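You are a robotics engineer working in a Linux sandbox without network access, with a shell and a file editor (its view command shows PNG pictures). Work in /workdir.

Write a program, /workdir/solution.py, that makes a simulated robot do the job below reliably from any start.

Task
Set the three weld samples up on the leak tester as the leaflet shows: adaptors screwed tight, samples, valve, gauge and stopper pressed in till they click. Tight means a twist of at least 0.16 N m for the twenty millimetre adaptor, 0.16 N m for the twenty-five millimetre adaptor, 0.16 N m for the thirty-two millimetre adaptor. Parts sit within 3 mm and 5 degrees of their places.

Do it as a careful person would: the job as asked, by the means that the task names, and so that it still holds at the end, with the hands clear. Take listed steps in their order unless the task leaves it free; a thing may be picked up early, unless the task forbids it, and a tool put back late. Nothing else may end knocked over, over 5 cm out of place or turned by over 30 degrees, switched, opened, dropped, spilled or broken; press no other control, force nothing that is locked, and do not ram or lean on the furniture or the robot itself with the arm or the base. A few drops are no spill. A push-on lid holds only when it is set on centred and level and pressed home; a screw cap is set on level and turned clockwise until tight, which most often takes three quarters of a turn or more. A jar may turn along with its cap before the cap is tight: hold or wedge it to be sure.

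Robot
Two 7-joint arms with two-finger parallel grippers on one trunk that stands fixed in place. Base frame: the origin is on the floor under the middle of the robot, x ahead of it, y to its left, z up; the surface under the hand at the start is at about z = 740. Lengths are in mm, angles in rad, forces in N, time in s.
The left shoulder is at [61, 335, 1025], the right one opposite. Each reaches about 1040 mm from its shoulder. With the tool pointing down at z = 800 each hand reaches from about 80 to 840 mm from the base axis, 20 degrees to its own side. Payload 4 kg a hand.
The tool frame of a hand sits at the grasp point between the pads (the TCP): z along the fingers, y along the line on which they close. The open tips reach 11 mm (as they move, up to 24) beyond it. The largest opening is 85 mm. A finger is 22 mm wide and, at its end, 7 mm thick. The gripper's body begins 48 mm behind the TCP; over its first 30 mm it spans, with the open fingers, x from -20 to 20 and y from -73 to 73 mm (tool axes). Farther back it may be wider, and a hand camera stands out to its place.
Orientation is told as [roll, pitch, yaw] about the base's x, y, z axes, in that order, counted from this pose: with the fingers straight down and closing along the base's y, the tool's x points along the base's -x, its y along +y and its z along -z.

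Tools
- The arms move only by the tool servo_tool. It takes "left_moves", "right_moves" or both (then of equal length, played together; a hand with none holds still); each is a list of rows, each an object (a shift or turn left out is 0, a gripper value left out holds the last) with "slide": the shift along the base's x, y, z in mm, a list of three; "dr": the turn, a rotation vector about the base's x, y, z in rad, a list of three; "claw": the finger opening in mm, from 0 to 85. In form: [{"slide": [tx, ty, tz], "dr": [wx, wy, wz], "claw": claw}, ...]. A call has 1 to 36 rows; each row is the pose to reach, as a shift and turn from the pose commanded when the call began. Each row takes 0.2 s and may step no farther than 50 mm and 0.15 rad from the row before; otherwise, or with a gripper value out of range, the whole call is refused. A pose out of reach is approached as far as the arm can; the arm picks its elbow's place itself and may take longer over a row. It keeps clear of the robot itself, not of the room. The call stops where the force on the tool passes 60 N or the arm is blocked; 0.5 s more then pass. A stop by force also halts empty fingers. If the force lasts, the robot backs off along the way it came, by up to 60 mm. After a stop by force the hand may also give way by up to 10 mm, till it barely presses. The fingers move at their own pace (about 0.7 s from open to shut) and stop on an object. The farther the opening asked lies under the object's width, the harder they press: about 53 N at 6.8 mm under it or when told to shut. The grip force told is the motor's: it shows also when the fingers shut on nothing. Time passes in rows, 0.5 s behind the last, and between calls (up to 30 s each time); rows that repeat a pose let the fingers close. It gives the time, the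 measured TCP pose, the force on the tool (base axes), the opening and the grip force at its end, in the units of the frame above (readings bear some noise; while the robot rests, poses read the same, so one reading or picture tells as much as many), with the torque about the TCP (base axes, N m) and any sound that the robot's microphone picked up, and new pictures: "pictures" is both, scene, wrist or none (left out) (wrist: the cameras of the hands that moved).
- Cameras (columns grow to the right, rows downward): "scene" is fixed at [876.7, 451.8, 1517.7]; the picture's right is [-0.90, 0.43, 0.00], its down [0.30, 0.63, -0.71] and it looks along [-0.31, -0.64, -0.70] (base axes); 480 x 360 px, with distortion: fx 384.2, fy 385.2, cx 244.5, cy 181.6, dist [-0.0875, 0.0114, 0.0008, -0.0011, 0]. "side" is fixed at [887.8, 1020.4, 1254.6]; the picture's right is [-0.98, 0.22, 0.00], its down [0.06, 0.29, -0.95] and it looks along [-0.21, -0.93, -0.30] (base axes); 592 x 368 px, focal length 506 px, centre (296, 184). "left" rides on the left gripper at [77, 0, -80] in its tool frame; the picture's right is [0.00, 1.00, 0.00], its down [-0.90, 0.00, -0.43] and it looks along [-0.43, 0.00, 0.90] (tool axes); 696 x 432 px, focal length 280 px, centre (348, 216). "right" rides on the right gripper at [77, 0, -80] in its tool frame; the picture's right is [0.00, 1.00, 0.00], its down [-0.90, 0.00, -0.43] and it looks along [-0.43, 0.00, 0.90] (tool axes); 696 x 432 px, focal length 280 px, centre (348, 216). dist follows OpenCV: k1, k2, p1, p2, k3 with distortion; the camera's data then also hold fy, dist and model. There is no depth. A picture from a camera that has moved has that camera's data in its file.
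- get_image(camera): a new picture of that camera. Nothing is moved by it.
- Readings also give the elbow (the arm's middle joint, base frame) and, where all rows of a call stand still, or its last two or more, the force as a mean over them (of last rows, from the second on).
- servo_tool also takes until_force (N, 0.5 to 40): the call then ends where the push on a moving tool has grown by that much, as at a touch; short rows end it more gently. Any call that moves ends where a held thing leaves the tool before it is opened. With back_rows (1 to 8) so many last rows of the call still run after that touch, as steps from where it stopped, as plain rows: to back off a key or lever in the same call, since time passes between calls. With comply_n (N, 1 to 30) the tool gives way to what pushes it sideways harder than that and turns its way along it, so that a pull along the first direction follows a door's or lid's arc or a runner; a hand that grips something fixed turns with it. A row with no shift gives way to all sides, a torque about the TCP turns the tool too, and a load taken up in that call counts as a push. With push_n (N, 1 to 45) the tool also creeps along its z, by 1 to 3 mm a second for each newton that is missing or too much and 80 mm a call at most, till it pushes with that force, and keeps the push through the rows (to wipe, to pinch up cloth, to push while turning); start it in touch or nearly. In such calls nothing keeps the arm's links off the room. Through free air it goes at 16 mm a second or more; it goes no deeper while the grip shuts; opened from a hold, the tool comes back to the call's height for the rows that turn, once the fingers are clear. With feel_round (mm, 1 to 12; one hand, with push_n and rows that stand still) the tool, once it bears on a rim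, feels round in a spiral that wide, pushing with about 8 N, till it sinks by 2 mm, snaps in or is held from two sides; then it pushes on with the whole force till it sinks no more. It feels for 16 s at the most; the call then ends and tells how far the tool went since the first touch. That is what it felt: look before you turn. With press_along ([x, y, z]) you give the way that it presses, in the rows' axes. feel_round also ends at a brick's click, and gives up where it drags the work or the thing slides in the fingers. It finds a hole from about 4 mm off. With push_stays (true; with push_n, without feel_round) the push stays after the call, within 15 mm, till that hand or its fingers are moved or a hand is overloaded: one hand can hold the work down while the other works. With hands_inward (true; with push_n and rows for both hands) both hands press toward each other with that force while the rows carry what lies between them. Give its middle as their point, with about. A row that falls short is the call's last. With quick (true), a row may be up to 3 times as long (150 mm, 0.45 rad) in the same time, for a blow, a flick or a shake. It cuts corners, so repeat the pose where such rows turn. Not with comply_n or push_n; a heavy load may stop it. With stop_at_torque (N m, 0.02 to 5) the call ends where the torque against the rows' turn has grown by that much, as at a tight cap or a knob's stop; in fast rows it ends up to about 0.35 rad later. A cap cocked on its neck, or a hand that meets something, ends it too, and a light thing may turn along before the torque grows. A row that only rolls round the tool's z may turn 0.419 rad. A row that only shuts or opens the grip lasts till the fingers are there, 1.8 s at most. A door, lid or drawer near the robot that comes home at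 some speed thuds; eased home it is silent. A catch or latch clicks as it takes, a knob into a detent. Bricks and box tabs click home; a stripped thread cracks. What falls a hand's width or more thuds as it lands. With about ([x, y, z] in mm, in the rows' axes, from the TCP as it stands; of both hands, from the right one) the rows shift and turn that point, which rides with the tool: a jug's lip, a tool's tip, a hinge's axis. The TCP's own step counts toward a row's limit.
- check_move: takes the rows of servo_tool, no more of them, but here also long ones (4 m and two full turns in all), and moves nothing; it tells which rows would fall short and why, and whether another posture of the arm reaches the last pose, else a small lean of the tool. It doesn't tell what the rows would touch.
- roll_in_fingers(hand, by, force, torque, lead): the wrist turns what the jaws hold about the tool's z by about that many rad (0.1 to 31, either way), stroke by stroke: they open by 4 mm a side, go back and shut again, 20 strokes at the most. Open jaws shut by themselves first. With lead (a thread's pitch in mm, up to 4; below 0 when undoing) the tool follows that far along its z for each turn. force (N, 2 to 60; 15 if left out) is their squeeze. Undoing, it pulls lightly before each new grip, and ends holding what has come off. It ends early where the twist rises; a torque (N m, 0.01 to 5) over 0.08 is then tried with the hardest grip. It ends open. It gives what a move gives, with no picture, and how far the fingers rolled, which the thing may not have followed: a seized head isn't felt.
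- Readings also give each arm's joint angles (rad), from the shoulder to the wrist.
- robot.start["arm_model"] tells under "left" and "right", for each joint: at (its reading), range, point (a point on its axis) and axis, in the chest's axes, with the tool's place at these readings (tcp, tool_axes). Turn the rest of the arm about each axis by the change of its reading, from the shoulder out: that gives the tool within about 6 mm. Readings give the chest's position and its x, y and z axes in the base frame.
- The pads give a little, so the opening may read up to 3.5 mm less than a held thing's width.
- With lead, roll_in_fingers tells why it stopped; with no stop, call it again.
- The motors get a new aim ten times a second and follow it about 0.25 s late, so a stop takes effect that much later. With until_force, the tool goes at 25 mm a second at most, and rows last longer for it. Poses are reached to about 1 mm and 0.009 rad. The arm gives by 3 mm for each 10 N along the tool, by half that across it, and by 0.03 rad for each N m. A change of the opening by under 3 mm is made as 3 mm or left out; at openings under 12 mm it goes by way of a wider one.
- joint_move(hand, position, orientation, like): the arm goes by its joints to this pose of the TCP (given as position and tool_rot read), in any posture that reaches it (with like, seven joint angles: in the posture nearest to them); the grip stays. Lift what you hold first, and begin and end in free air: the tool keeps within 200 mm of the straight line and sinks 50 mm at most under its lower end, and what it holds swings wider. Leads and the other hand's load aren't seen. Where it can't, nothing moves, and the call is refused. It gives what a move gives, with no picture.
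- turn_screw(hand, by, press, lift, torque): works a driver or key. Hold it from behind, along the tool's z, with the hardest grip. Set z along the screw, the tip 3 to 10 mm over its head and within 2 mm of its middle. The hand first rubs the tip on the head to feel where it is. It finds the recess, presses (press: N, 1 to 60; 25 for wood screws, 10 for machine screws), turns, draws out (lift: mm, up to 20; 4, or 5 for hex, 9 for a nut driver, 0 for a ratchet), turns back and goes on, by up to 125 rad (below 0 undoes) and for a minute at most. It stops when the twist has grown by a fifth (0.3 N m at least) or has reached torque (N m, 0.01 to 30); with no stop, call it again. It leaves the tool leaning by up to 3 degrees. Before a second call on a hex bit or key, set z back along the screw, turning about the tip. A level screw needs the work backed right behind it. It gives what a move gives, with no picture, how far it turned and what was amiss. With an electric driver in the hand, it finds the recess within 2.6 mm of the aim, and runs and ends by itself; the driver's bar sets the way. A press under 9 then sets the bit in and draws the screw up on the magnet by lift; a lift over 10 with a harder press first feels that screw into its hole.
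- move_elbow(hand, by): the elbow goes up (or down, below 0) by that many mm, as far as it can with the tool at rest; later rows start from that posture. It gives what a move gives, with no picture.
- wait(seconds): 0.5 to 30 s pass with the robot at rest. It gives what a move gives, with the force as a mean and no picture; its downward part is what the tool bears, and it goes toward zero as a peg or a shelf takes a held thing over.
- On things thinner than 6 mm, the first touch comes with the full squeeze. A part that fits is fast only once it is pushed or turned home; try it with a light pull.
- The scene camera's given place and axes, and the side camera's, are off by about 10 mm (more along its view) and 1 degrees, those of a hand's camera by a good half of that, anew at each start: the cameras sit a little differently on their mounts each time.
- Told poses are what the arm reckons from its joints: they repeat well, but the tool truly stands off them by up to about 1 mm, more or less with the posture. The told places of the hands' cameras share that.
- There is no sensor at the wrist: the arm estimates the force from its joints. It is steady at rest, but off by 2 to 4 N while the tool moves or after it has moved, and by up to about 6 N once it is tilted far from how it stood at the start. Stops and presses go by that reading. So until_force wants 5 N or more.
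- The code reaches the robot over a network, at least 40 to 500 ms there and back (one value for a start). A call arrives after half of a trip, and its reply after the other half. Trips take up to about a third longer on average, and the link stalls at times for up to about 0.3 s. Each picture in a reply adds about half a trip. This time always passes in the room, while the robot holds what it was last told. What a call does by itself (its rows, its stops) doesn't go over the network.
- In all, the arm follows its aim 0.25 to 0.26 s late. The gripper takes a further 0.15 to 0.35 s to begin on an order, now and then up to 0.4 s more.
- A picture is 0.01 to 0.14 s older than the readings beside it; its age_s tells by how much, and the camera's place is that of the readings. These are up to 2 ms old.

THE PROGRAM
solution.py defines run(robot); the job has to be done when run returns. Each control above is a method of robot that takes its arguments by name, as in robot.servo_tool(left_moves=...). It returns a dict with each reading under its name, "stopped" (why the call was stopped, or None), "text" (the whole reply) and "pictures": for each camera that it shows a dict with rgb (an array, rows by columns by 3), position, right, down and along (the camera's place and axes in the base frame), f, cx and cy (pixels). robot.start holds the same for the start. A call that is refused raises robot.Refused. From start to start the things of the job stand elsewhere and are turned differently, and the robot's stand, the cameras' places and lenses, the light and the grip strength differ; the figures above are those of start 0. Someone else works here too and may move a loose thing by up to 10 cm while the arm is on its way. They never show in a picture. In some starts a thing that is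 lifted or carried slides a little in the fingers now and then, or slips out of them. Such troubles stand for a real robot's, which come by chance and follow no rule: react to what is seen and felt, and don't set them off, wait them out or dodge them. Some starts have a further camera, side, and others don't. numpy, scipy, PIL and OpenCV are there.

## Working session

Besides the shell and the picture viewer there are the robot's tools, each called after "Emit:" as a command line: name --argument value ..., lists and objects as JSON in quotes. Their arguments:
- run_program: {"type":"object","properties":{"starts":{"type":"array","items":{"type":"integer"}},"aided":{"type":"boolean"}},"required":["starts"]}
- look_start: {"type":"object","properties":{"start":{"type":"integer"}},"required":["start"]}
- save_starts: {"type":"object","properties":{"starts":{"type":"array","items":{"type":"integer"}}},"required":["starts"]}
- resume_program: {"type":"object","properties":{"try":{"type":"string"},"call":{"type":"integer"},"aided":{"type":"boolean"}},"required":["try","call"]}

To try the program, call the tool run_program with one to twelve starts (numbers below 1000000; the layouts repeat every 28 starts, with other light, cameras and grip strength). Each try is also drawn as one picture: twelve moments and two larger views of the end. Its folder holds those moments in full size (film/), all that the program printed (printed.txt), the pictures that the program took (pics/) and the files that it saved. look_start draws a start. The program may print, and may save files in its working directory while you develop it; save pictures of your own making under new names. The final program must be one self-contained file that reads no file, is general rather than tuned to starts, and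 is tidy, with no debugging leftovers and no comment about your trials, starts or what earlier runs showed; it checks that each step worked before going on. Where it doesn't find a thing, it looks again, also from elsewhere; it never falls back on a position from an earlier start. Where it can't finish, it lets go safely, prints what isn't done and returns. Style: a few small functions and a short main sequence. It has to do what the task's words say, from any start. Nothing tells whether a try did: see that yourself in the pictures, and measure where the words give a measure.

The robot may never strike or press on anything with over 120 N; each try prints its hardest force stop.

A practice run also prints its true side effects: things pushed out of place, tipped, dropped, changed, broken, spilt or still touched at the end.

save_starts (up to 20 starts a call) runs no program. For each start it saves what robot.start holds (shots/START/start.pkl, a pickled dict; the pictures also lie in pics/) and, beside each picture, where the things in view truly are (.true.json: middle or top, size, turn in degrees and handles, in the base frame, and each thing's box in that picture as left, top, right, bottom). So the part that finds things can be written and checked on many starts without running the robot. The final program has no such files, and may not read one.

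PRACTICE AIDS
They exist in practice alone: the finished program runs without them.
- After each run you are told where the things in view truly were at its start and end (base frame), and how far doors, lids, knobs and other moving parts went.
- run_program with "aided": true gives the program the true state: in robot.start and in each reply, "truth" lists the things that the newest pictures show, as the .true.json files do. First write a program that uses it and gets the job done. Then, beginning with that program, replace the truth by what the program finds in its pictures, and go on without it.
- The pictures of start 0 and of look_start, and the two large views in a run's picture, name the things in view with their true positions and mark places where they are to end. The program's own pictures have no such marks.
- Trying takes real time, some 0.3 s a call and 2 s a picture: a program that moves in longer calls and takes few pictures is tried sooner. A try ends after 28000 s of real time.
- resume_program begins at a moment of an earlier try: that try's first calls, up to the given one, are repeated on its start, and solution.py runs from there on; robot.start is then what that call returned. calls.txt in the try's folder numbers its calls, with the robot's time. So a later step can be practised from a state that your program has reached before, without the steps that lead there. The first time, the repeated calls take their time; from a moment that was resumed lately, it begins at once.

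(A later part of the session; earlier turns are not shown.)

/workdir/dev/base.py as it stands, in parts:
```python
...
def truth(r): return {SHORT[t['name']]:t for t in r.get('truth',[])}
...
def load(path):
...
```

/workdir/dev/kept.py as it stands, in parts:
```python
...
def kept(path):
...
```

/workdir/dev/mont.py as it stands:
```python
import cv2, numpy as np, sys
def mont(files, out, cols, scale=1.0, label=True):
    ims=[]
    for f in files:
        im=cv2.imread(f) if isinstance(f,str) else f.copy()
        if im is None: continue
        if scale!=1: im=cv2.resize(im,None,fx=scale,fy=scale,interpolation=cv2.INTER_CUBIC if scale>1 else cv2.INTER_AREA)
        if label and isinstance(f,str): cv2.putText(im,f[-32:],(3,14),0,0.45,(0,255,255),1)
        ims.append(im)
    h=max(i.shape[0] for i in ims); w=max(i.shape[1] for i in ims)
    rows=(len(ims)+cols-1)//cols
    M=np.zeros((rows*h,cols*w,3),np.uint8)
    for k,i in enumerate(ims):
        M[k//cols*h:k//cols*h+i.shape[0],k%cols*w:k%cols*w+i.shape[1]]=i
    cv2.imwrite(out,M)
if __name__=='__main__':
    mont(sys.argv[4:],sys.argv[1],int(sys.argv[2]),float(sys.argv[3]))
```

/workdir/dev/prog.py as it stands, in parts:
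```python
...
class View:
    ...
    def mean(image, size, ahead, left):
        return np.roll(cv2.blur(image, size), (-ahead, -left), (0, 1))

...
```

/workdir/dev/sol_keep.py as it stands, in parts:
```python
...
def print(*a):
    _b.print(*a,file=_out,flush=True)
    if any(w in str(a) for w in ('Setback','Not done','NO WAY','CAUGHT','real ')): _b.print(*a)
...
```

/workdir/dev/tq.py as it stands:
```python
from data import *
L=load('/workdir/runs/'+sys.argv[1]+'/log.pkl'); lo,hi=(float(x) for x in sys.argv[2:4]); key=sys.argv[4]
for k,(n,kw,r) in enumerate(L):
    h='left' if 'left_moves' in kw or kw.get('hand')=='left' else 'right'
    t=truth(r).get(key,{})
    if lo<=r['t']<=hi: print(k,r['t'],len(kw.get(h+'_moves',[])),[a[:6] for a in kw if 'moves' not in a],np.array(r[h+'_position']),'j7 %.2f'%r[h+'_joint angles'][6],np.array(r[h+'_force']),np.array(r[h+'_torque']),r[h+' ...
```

```bash
cd /workdir/dev; python3 - <<'E'
from data import *
import glob
for d in sorted(glob.glob('/workdir/runs/040_*')):
    L=load(d+'/log.pkl'); last={}
    for k,(n,kw,r) in enumerate(L):
        last.update(truth(r))
    a=[np.array(last[k]['centre']) for k in ('a20','a25','a32')]
    print(d[-4:],a,(a[0]+a[2])/2-a[1])
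E
grep -h "seen 25 mm sample\|seen gauge" ../runs/040_*/dev.txt | head -60; sed -n 1,60p ../runs/040_start3003/dev.txt | cut -c1-150
```

```text
3003 [array([732.,  67., 790.]), array([668.,   3., 790.]), array([605., -60., 790.])] [0.5 0.5 0. ]
3012 [array([520., 415., 790.]), array([520., 325., 790.]), array([520., 235., 790.])] [0. 0. 0.]
3013 [array([420., 615., 790.]), array([420., 525., 790.]), array([420., 435., 790.])] [0. 0. 0.]
3014 [array([732.,  67., 790.]), array([668.,   3., 790.]), array([605., -60., 790.])] [0.5 0.5 0. ]
3015 [array([570., 515., 790.]), array([570., 425., 790.]), array([570., 335., 790.])] [0. 0. 0.]
3019 [array([697., 102., 790.]), array([633.,  39., 790.]), array([569., -25., 790.])] [ 0.  -0.5  0. ]
3024 [array([ 696., -110.,  790.]), array([ 633., -173.,  790.]), array([ 569., -237.,  790.])] [-0.5 -0.5  0. ]
3025 [array([696., -39., 790.]), array([ 633., -103.,  790.]), array([ 569., -166.,  790.])] [-0.5  0.5  0. ]
3026 [array([620.,  65., 790.]), array([620., -25., 790.]), array([ 620., -115.,  790.])] [0. 0. 0.]
3027 [array([697., 102., 790.]), array([633.,  39., 790.]), array([569., -25., 790.])] [ 0.  -0.5  0. ]
  seen 25 mm sample 0.43 [ 2.7   1.69 -0.28]
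  seen 25 mm sample 0.44 [ 2.75  2.71 -0.62]
  seen 25 mm sample 0.39 [ 2.25  1.69 -0.28]
  seen 25 mm sample 0.44 [ 2.11  2.33 -0.75]
  seen 25 mm sample 0.45 [ 2.15  1.62 -0.38]
  seen gauge 0.21 [ 2.22  1.09 -0.48]
  seen gauge 0.18 [ 1.39  2.53 -0.12]
  seen gauge 0.25 [ 0.97  2.11 -0.85]
  seen gauge 0.2 [ 0.83  0.75 -0.43]
  seen gauge 0.26 [ 0.4   2.77 -0.64]
  seen gauge 0.21 [1.04 1.13 0.04]
  seen gauge 0.22 [ 1.8   2.25 -0.16]
  seen gauge 0.13 [ 1.06  1.6  -0.13]
  seen 25 mm sample 0.52 [ 0.08 -0.04 -0.73]
  seen gauge 0.24 [-1.04 -0.39 -0.37]
  seen 25 mm sample 0.64 [-0.1   0.01 -0.64]
  seen 25 mm sample 0.67 [-0.37  0.65 -0.45]
  seen gauge 0.25 [-0.66  0.39 -0.15]
  seen gauge 0.27 [-0.55 -0.27 -1.08]
  seen 25 mm sample 0.58 [ 0.1  -0.04 -0.63]
  seen 25 mm sample 0.47 [-0.22  0.24 -0.49]
  seen gauge 0.24 [-0.65 -0.11 -0.46]
  seen 25 mm sample 0.59 [ 0.2   0.62 -0.72]
  seen 25 mm sample 0.58 [ 0.07  1.26 -0.73]
  seen gauge 0.26 [ 0.03  1.38 -0.34]
  seen gauge 0.3 [-0.21  1.15 -1.23]
  seen gauge 0.27 [-0.72  1.07 -0.76]
  seen gauge 0.3 [-0.52  1.43 -0.38]
  seen gauge 0.24 [-0.56  0.03 -0.97]
  seen gauge 0.26 [-0.06  1.31 -1.58]
  seen gauge 0.28 [-0.49  0.94 -1.01]
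  seen gauge 0.29 [-0.57  0.92 -1.42]
  seen gauge 0.28 [-0.54  0.16 -0.46]
  seen gauge 0.25 [-0.41  0.8  -0.65]
  seen gauge 0.32 [-0.55  0.95 -0.96]
  seen gauge 0.29 [-0.71  1.21 -1.41]
  seen gauge 0.27 [ 0.07  0.16 -1.28]
  seen gauge 0.31 [-0.71  1.12 -0.78]
  seen 25 mm sample 0.66 [ 0.2  -0.23 -0.74]
  seen gauge 0.32 [-0.39 -0.07 -0.35]
  seen 25 mm sample 0.57 [ 0.47  0.73 -0.67]
  seen gauge 0.28 [ 0.24  0.35 -0.92]
  seen gauge 0.23 [-0.31  1.04 -0.23]
  seen 25 mm sample 0.65 [ 0.2  -0.44  0.01]
  seen gauge 0.22 [-0.82 -1.59 -0.67]
  seen 25 mm sample 0.66 [ 0.33  0.   -0.72]
  seen gauge 0.23 [ 0.34 -0.52 -0.13]
  seen gauge 0.29 [-0.67  0.48 -0.96]
calibrated right 6 0.51
  found 32 mm sample 0.54 [688.7  262.32 757.26]
  found 25 mm sample 0.54 [566.95  21.85 755.87]
  found 20 mm sample 0.54 [966.33  78.03 753.57]
  found 32 mm adaptor 0.35 [504.69  -5.04 755.99]
  found 25 mm adaptor 0.36 [634.42 151.46 755.99]
  found 20 mm adaptor 0.38 [ 422.87 -231.82  755.99]
  found valve 0.43 [ 571.67 -167.66  754.78]
  found gauge 0.38 [536.2  114.21 755.38]
  found stopper 0.46 [414.49 -17.17 759.99]
50 fit_part 25 mm adaptor right 39 0.5 [16. 16.]
  again 0.45 3.4 1.0
  descend 83.6 [ 0.15  0.36 -0.31] F [ 1.4 -0.9  0.3] T 0.0 gap 47.3 0.1  
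  skim False False
  descend 99.5 [-1.11  0.47  6.39] F [-2.9 -0.3 -0.7] T -0.05 gap 38.9 45.0 (right hand): the force on the to 
  descend 100.8 [-1.11  0.47  6.39] F [-1.4 -1.4  0.2] T 0.04 gap 38.9 45.1 (right hand): the force on the to 
  turn 1.47 5.9 103.8 [2.19 5.47 5.49] F [ 3.3  5.5 -3.5] T 0.1 gap 38.9 45.0  
  turn 1.75 5.4 113.9 [2.79 4.37 5.19] F [3.9 4.8 0.2] T 0.16 gap 38.9 44.9  
  turn 1.76 4.8 126.0 [2.39 4.67 4.49] F [3.1 3.8 0.1] T 0.26 gap 37.7 33.7  
  turn 1.76 4.2 137.9 [2.89 4.17 3.99] F [ 3.1  3.1 -0.5] T 0.16 gap 38.9 45.0  
  turn 1.76 3.7 148.1 [2.59 4.47 3.09] F [ 2.5  3.3 -0.1] T 0.21 gap 38.9 45.0  
  turn 1.75 3.1 160.0 [2.79 4.47 2.69] F [3.3 4.2 0.7] T 0.07 gap 37.7 34.9  
  turn 1.76 2.6 171.3 [3.19 4.07 2.09] F [ 2.6  4.1 -0.8] T 0.28 gap 38.9 45.2  
  turn 1.90 2.0 182.8 [3.29 4.07 1.49] F [ 3.3  4.  -0.3] T 0.28 gap 38.0 33.6  
  turn 1.89 1.4 193.3 [2.89 4.37 0.99] F [3.3 5.1 0. ] T 0.36 gap 38.9 44.8  
  turn 1.76 0.8 203.5 [ 2.69  4.07 -0.01] F [3.2 2.9 0. ] T 0.28 gap 37.7 33.6  
  turn 1.56 0.3 214.3 [3.29 2.07 0.29] F [1.6 0.7 0. ] T -0.03 gap 37.7 32.9  (right hand): the torque grew by 
   twist 0.06 0.8 0.07 
222 fit_part 32 mm adaptor right 46 0.1 [0. 0.]
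  again 0.44 1.2 1.0
  descend 230.4 [ 0.06  0.36 -0.73] F [ 0.9  0.7 -0.1] T 0.18 gap 54.5 0.0  
  skim False False
  descend 237.5 [0.97 1.01 4.47] F [ 0.9  0.5 -4.9] T -0.02 gap 46.1 45.8 (right hand): the force on the to 
  descend 238.8 [0.67 1.01 4.57] F [ 0.2  0.1 -2.7] T 0.01 gap 46.1 45.4 (right hand): the force on the to 
  turn 4.41 3.2 246.4 [0.77 0.41 3.37] F [ 3.9  2.4 -3.4] T -0.02 gap 46.1 45.5  
  turn 4.97 1.6 268.0 [1.97 0.61 2.27] F [ 6.5  2.9 -0.2] T 0.24 gap 45.2 44.3  
  turn 4.97 0.0 287.5 [1.07 0.41 0.37] F [ 5.6  1.6 -1. ] T 0.03 gap 46.1 45.4  
  turn 4.97 -1.6 307.8 [ 0.97  0.41 -1.13] F [7.7 2.4 0.5] T 0.1 gap 45.5 44.7  
  turn 1.33 -2.0 322.1 [1.07 0.61 0.97] F [ 1.7  0.5 -0.1] T -0.15 gap 46.1 46.0  (right hand): the torque grew by 
   twist 0.06 1.15 0.1 
330 fit_part 20 mm adaptor right 34 0.8 [16. 16.]
  again 0.38 0.3 1.0
  descend 341.0 [ 0.08 -0.49  0.04] F [ 0.2 -0.6 -0.8] T 0.08 gap 42.3 0.1  
  skim False False
  drawn in [12.03 12.    0.  ] [10. 20. 20.]
  descend 350.5 [1.57 0.76 4.74] F [ 3.4  1.  -0.1] T 0.14 gap 33.9 44.9 (right hand): the force on the to 
  descend 351.5 [1.67 0.76 4.74] F [5.9 1.8 2.3] T 0.16 gap 33.9 44.5  
  turn 0.63 4.5 353.3 [1.57 1.66 4.64] F [ 9.3  2.4 -2.5] T 0.19 gap 33.9 44.7  
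  turn 1.33 4.1 363.1 [-2.03  2.26  4.34] F [3.9 1.8 0.3] T 0.12 gap 32.8 34.6  
  turn 1.33 3.7 372.1 [-2.03  2.26  3.64] F [3.9 2.3 0.5] T 0.2 gap 33.9 45.3  
  turn 1.33 3.3 381.9 [-2.03  2.26  3.14] F [3.5 2.7 0.1] T 0.09 gap 32.8 34.1  
  turn 1.33 2.8 390.7 [-1.93  2.56  3.14] F [3.9 2.9 0.2] T 0.14 gap 33.9 45.3  
  turn 1.33 2.4 400.1 [-2.03  2.66  3.14] F [3.7 1.4 0.5] T 0.22 gap 32.8 38.3  
  turn 1.33 2.0 408.9 [-1.93  2.66  1.74] F [5.  1.8 0.1] T 0.21 gap 33.9 44.4  
  turn 1.47 1.5 419.1 [-2.03  2.66  1.74] F [ 5.4  3.  -1.4] T 0.15 gap 33.9 45.4  
  turn 1.47 1.1 429.3 [-2.63  2.56  1.54] F [1.3 3.5 0.4] T -0.04 gap 32.8 33.2  
  turn 1.47 0.6 438.9 [-3.13  2.76  0.84] F [-1.   2.7 -0.7] T 0.24 gap 32.8 34.1  
  turn 1.47 0.1 448.1 [-2.13  2.56  0.84] F [ 5.4  2.7 -0.1] T 0.2 gap 33.6 44.5  
  turn 1.47 -0.3 457.7 [-1.53  2.26 -0.26] F [ 5.6  3.3 -1. ] T 0.09 gap 33.9 45.8  
  turn 1.47 -0.8 467.4 [-1.93  2.56 -0.66] F [ 5.   2.9 -0.8] T 0.23 gap 33.9 44.9  
```

```bash
cd /workdir/dev; python3 - <<'E'
from data import *
import glob,pickle
for d in sorted(glob.glob('/workdir/runs/040_*')):
    L=load(d+'/log.pkl'); last={}
    for k,(n,kw,r) in enumerate(L):
        last.update(truth(r))
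    a=np.mean([last[k]['centre'] for k in ('a20','a25','a32')],0)
    f=open(d+'/kept.pkl','rb'); out=[]; prev=None
    while True:
        try: tag,t,side,i,pose,tp,lp,ps,mp=pickle.load(f)
        except EOFError: break
        if prev is None or not np.allclose(prev,tp): out.append('%s%d(%.1f,%.1f)'%(side[0],t,*(tp[:2,3]-a[:2])))
        prev=tp
    print(d[-4:],' '.join(out))
E
```

```text
3003 r79(-3.1,-0.9) r549(-3.3,-1.7) l683(0.1,0.7) l879(-0.9,1.0) l998(-0.5,0.5) l1139(-1.2,0.6) r1253(-0.6,0.9) l1499(0.1,0.0) r1618(-0.8,0.6) r1700(-2.8,-0.3) r1778(-3.5,-1.9) r1857(-3.6,-0.8) l1937(-3.9,-1.6) l2033(0.1,0.4)
3012 l72(-1.2,0.1) l427(-0.8,0.1) l732(-0.7,0.1)
3013 l63(-0.1,-0.6) l459(0.1,-0.3) r593(-0.8,-0.2) l887(-0.7,-0.0) l1153(-0.4,-0.7)
3014 l67(-1.3,-1.1) l148(-1.1,-0.7) l504(-1.4,-1.1) l755(-0.9,-0.7) l1099(-1.2,-1.1) l1228(-1.6,-0.6) r1466(-1.8,-0.9)
3015 l70(-0.0,-2.3) l419(-0.0,-1.5) l492(0.2,-2.4) l583(0.0,-1.6) l851(0.1,-2.2) l944(0.0,-1.8)
3019 l73(0.0,0.2) l438(0.6,-0.1) l509(0.1,-0.0) r844(-0.6,0.8) r1187(-0.7,0.9)
3024 r91(-0.1,-1.6) r409(0.1,-1.2) r623(-0.3,-1.6) l718(-0.1,-0.8) r999(-0.2,-1.5)
3025 r80(-0.1,0.8) r468(-0.1,1.2) l574(-0.2,0.8) l645(-0.4,0.3) r908(-0.0,0.9) r1142(0.3,1.2)
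3026 r63(-0.5,0.6) r437(-0.4,0.1) r503(-0.4,0.4) l596(-0.1,1.9) l872(0.2,1.6)
3027 l65(-0.6,-0.6) l452(-0.4,-0.2) l539(-0.6,-0.5) l614(-0.6,-0.4) l896(-0.4,-0.5) r1012(-0.4,-1.2)
```

```bash
cd /workdir/dev; grep -n "25 mm sample\|skim\|Setback\|drawn" ../runs/040_start3013/dev.txt | cut -c1-260 | head -40; python3 tq.py 040_start3013 640 700 s25 | cut -c1-200; python3 tq.py 040_start3019 1150 1260 val | cut -c1-200 | tail -22; cat all.sh
```

```text
3:  found 25 mm sample 0.62 [543.95 856.48 755.89]
14:  skim False False
26:  skim False False
38:  skim False False
54:  found 25 mm sample 0.57 [543.98 856.76 755.9 ]
68:  found 25 mm sample 0.56 [544.16 856.42 755.91]
78:  found 25 mm sample 0.4 [543.63 853.61 755.9 ]
86:  skim False False
92:  skim False False
95:668 fit_part 25 mm sample left 34 2.7 [16. 90.]
98:  skim True [ 18.  36.  54.  72.  90. 110. 110. 110. 100.  80.  80.  80.  90.  90. 110. 130. 150. 150. 150. 150. 150. 150. 150.]
99:Setback at 680 s: the left hand fell short: stopped in row 4 (left hand): the held thing left the tool; the commanded pose is now the measured one
105:  found 25 mm sample 0.06 [421.48 524.51 836.24]
110:  found 25 mm sample 0.09 [421.55 524.31 836.35]
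111:  found 25 mm sample 0.09 [421.55 524.31 836.35]
117:  found 25 mm sample 0.05 [420.63 525.7  836.01]
122:  found 25 mm sample 0.07 [419.5  524.31 834.68]
123:  found 25 mm sample 0.07 [419.5  524.31 834.68]
127:  skim True [20. 40. 60. 80. 90. 90. 90. 90. 90. 90. 90. 90. 70. 50. 50. 50. 50. 40. 40. 40. 40. 40. 20.]
133:  skim True [ 15.  30.  50.  50.  60.  60.  70.  70.  70.  70.  70.  80.  90. 100. 120. 130. 130. 130. 150. 150. 150. 150. 150. 150. 150. 150. 150.]
134:Setback at 924 s: the left hand fell short: stopped in row 9 (left hand): the held thing left the tool; the commanded pose is now the measured one
140:  found 25 mm sample 0.12 [196.26 828.5  788.  ]
146:  found 25 mm sample 0.06 [420.16 524.52 836.  ]
147:  found 25 mm sample 0.17 [393.98 696.87 755.93]
153:  found 25 mm sample 0.07 [236.66 727.67 788.  ]
158:  found 25 mm sample 0.07 [236.65 727.73 788.  ]
159:  found 25 mm sample 0.1 [223.9  721.15 786.65]
163:  skim True [ 15.  30.  30.  40.  40.  40.  40.  40.  40.  50.  50.  50.  50.  60.  60.  60.  60.  60.  60.  60.  50.  60.  80.  90.  90.  90. 110. 130. 140. 140. 140. 140. 140.]
182:  skim True [ 20.  40.  60.  80.  80.  80.  80.  80.  60.  50.  40.  50.  50.  60.  60.  60.  70.  80.  80.  80.  80.  80.  80.  90. 100. 100. 100. 120. 130. 130. 130. 130. 130.]
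199:Setback at 1323 s: found no way to take the 25 mm sample
204:  found 25 mm sample 0.07 [420.24 523.82 836.01]
208:  found 25 mm sample 0.06 [419.39 525.32 836.01]
209:  found 25 mm sample 0.06 [419.39 525.32 836.01]
214:  found 25 mm sample 0.08 [419.74 526.29 836.01]
218:  found 25 mm sample 0.04 [420.07 524.78 836.01]
219:  found 25 mm sample 0.04 [420.07 524.78 836.01]
220:Setback at 1553 s: found no way to take the 25 mm sample
225:  found 25 mm sample 0.07 [421.19 525.79 836.79]
229:  found 25 mm sample 0.04 [418.66 524.55 836.01]
230:  found 25 mm sample 0.04 [418.66 524.55 836.01]
198 640.8 20 [] [308.  389.7 950.8] j7 -1.00 [1.  0.2 2.1] [-0.15  0.11 -0.05] 38.0   [544. 857. 756.] 53.0 86
199 645.5 20 [] [264.  200.2 826.1] j7 -0.25 [ 2.6 -0.7  0.8] [0.03 0.35 0.26] 38.0   [544. 857. 756.] 53.0 86
200 646.4 1 ['pictur'] [264.1 200.2 826.2] j7 -0.25 [ 2.5 -0.8  0.8] [0.05 0.35 0.26] 38.0   [544. 857. 756.] 53.0 86
201 647.4 1 [] [264.8 199.9 806.6] j7 -0.28 [ 1.5 -0.4  1. ] [-0.11  0.13  0.17] 38.0   [544. 857. 756.] 53.0 86
202 649.5 1 ['until_'] [264.5 200.6 771.5] j7 -0.35 [ 1.1 -1.   2.7] [-0.02  0.18  0.1 ] 38.0   [544. 857. 756.] 53.0 86
203 651.6 1 [] [264.5 200.5 771.8] j7 -0.35 [ 0.9 -1.1  2.8] [-0.03  0.18  0.09] 29.9   [544. 857. 756.] 53.0 86
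204 655.0 14 [] [285.6 411.7 839. ] j7 -0.12 [-0.3 -0.3 -0.8] [ 0.18 -0.11 -0.11] 29.9   [544. 857. 756.] 53.0 86
205 658.5 14 [] [306.5 622.2 790.7] j7 -0.38 [-0.5  0.6 -0.1] [ 0.14 -0.05 -0.06] 29.9   [544. 857. 756.] 53.0 86
206 660.4 1 ['until_'] [306.7 622.9 771.9] j7 -0.37 [-1.7 -0.1 -0.5] [ 0.11 -0.1   0.  ] 29.9 row 1   [544. 857. 756.] 53.0 86
207 661.6 1 ['until_'] [306.4 623.3 771.9] j7 -0.36 [-1.5  0.4 -0.4] [-0.01 -0.18 -0.11] 29.9 row 1   [544. 857. 756.] 53.0 86
208 662.9 1 [] [306.4 623.3 771.9] j7 -0.36 [-1.8  0.4 -0.5] [-0.01 -0.17 -0.1 ] 38.9   [544. 857. 756.] 53.0 86
209 664.9 1 ['until_'] [306.6 623.  806.7] j7 -0.36 [-2.1  1.5 -2.7] [-0.33 -0.13  0.  ] 38.9   [544. 857. 756.] 53.0 86
210 668.0 12 [] [ 420.4  575.1 1076.9] j7 -0.52 [1.  0.2 1. ] [ 0.1   0.23 -0.05] 38.9   [544. 857. 756.] 53.0 86
211 672.2 14 [] [562.8 817.3 833.6] j7 -1.34 [1.5 0.  0.8] [-0.06  0.19 -0.07] 41.6   [544. 857. 756.] 53.0 86
212 673.1 1 ['pictur'] [561.6 816.4 831.6] j7 -1.34 [ 1.6 -0.4 -0.2] [ 0.1   0.12 -0.01] 41.6   [544. 857. 756.] 53.0 86
213 674.4 1 [] [562.5 821.4 812.5] j7 -1.36 [ 0.4 -0.6  0.2] [ 0.07 -0.04  0.01] 41.6   [544. 857. 756.] 53.0 86
214 676.4 1 ['until_'] [561.9 820.9 776.5] j7 -1.35 [1.2 0.8 0.8] [-0.13  0.21 -0.05] 41.6   [544. 857. 756.] 53.0 86
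215 678.4 1 [] [561.6 821.  777.1] j7 -1.35 [ 0.8  0.8 -0.1] [-0.1   0.05 -0.03] 34.0   [544. 857. 756.] 52.0 86
216 680.0 12 [] [562.7 820.8 844.6] j7 -1.36 [-0.6  0.6  1.4] [ 0.01 -0.01 -0.02] 26.0 row 4   [617. 949. 600.] 36.0 65
217 681.0 1 [] [562.8 821.  844.9] j7 -1.36 [-0.6  0.6  1.4] [ 0.   -0.01 -0.01] 42.1  thud [ 192. 1498.   18.] 46.0 90
218 683.0 1 ['until_'] [562.5 820.6 879.5] j7 -1.36 [ 0.2 -0.3  0.6] [ 0.08 -0.04 -0.07] 42.1   [ 206. 1510.   16.] -147.0 86
219 686.2 12 [] [ 421.4  575.6 1077.1] j7 -1.42 [ 0.4 -0.7  0.6] [ 0.18  0.   -0.03] 42.1   [ 206. 1510.   16.] -147.0 86
220 690.7 16 [] [379.7 510.9 977.8] j7 0.25 [-0.7  2.   1.9] [-0.07 -0.13 -0.11] 85.1   [ 206. 1510.   16.] -147.0 86
221 691.5 1 ['pictur'] [379.8 510.9 977.9] j7 0.25 [-0.7  2.   1.9] [-0.07 -0.13 -0.11] 85.1   [ 206. 1510.   16.] -147.0 86
222 695.1 14 [] [ 540.4  244.1 1047.6] j7 -0.80 [1.4 0.4 0.8] [-0.21  0.19  0.05] 85.1   [ 206. 1510.   16.] -147.0 86
223 696.0 1 ['pictur'] [ 539.8  244.5 1048.2] j7 -0.80 [1.4 0.3 0.6] [-0.22  0.16  0.02] 85.1   [ 206. 1510.   16.] -147.0 86
224 700.0 16 [] [ 463.   543.5 1056.5] j7 1.42 [-1.2  1.1  0.9] [ 0.02 -0.15  0.01] 85.1   [ 206. 1510.   16.] -147.0 86
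423 1209.3 1 ['until_'] [569.2 -25.  956.6] j7 -2.47 [-1.2  0.7 -2.4] [-0.25 -0.14 -0.3 ] 38.1   [316.  86.  29.] -105.0 0
424 1212.5 12 [] [ 432.6 -102.7 1076.4] j7 -2.30 [-0.8  1.2  0.6] [-0.16 -0.21 -0.01] 38.1   [316.  86.  29.] -105.0 0
425 1216.7 14 [] [ 476.5  -77.8 1047.8] j7 -0.85 [-2.   0.2 -1.1] [-0.12 -0.36 -0.01] 19.0   [316.  86.  29.] -105.0 0
426 1220.2 14 [] [ 527.   -49.6 1014.9] j7 0.77 [-0.7 -0.4 -1.2] [-0.02 -0.11  0.09] 19.0   [316.  86.  29.] -105.0 0
427 1223.7 14 [] [570.  -24.5 986. ] j7 2.18 [-1.7 -1.1  0. ] [ 0.03 -0.26 -0.04] 19.0   [316.  86.  29.] -105.0 0
428 1224.6 1 [] [569.6 -25.3 966.8] j7 2.17 [-1.4  0.2 -1.2] [-0.04 -0.18 -0.09] 19.0   [316.  86.  29.] -105.0 0
429 1226.7 1 ['until_'] [569.5 -24.5 932.3] j7 2.15 [-0.5 -0.5  1. ] [ 0.   -0.12 -0.01] 19.0   [316.  86.  29.] -105.0 0
430 1228.8 7 ['push_n', 'press_'] [569.7 -24.2 932.1] j7 2.15 [-2.5 -1.7 10.2] [-0.12 -0.07  0.01] 19.0   [316.  86.  29.] -105.0 0
431 1231.0 7 ['push_n', 'press_'] [569.7 -24.3 932. ] j7 2.15 [-4.5 -1.5 17.2] [-0.2  -0.01 -0.01] 19.0   [316.  86.  29.] -105.0 0
432 1233.1 7 ['push_n', 'press_'] [569.4 -24.7 931.8] j7 2.15 [-4.6 -1.2 23.4] [-0.01 -0.08  0.02] 19.7   [316.  86.  29.] -105.0 0
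433 1235.2 7 ['push_n', 'press_'] [569.1 -24.7 931. ] j7 2.15 [-6.1 -1.7 31.3] [-0.05  0.14  0.06] 19.7  snap [316.  86.  29.] -105.0 0
434 1236.1 1 [] [569.2 -27.8 954. ] j7 2.16 [-0.6  0.4 -1.8] [-0.14 -0.03 -0.01] 19.0   [316.  86.  29.] -105.0 0
435 1238.2 1 ['until_'] [568.8 -28.5 989.2] j7 2.18 [-1.8 -0.3 -0.6] [-0.05 -0.38 -0.1 ] 19.0   [316.  86.  29.] -105.0 0
436 1241.3 12 [] [ 433.7 -103.6 1076.1] j7 1.97 [-1.   1.2 -3.5] [-0.18 -0.03 -0.16] 19.0   [316.  86.  29.] -105.0 0
437 1244.5 12 [] [ 431.  -100.2 1077.3] j7 1.77 [-0.9  0.6 -0.8] [-0.19 -0.17 -0.18] 19.0   [316.  86.  29.] -105.0 0
438 1247.7 7 [] [ 371.6  -24.5 1050.4] j7 1.63 [-0.7 -0.8  0.2] [ 0.17 -0.25 -0.05] 85.3   [316.  86.  29.] -105.0 0
439 1248.6 1 ['pictur'] [ 371.9  -24.6 1050.5] j7 1.63 [-0.7 -0.8  0.2] [ 0.17 -0.24 -0.05] 85.3   [316.  86.  29.] -105.0 0
440 1251.5 10 [] [ 492.1 -233.8 1048.5] j7 2.70 [-0.2  1.3  0.7] [-0.3  -0.16 -0.03] 85.3   [316.  86.  29.] -105.0 0
441 1252.4 1 ['pictur'] [ 492.1 -233.6 1048.7] j7 2.70 [-0.2  1.4  0.7] [-0.3  -0.15 -0.02] 85.3   [316.  86.  29.] -105.0 0
442 1255.7 12 [] [ 577.  -114.3 1070.1] j7 1.35 [-1.6 -0.6 -1.7] [-0.1  -0.36 -0.07] 85.3   [316.  86.  29.] -105.0 0
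443 1258.6 11 [] [ 652.7   -7.2 1056.5] j7 0.13 [ 1.3  0.9 -1.5] [-0.18  0.09  0.08] 85.3   [316.  86.  29.] -105.0 0
444 1259.5 1 ['pictur'] [ 652.6   -7.2 1056.8] j7 0.13 [ 1.1  0.9 -1.9] [-0.15  0.04  0.1 ] 85.3   [316.  86.  29.] -105.0 0
cd /workdir/dev; export OMP_NUM_THREADS=1 OPENBLAS_NUM_THREADS=1
python3 $1 0 2 > o0.txt 2>&1 & python3 $1 1 2 > o1.txt 2>&1; wait; sort -n o0.txt o1.txt
```

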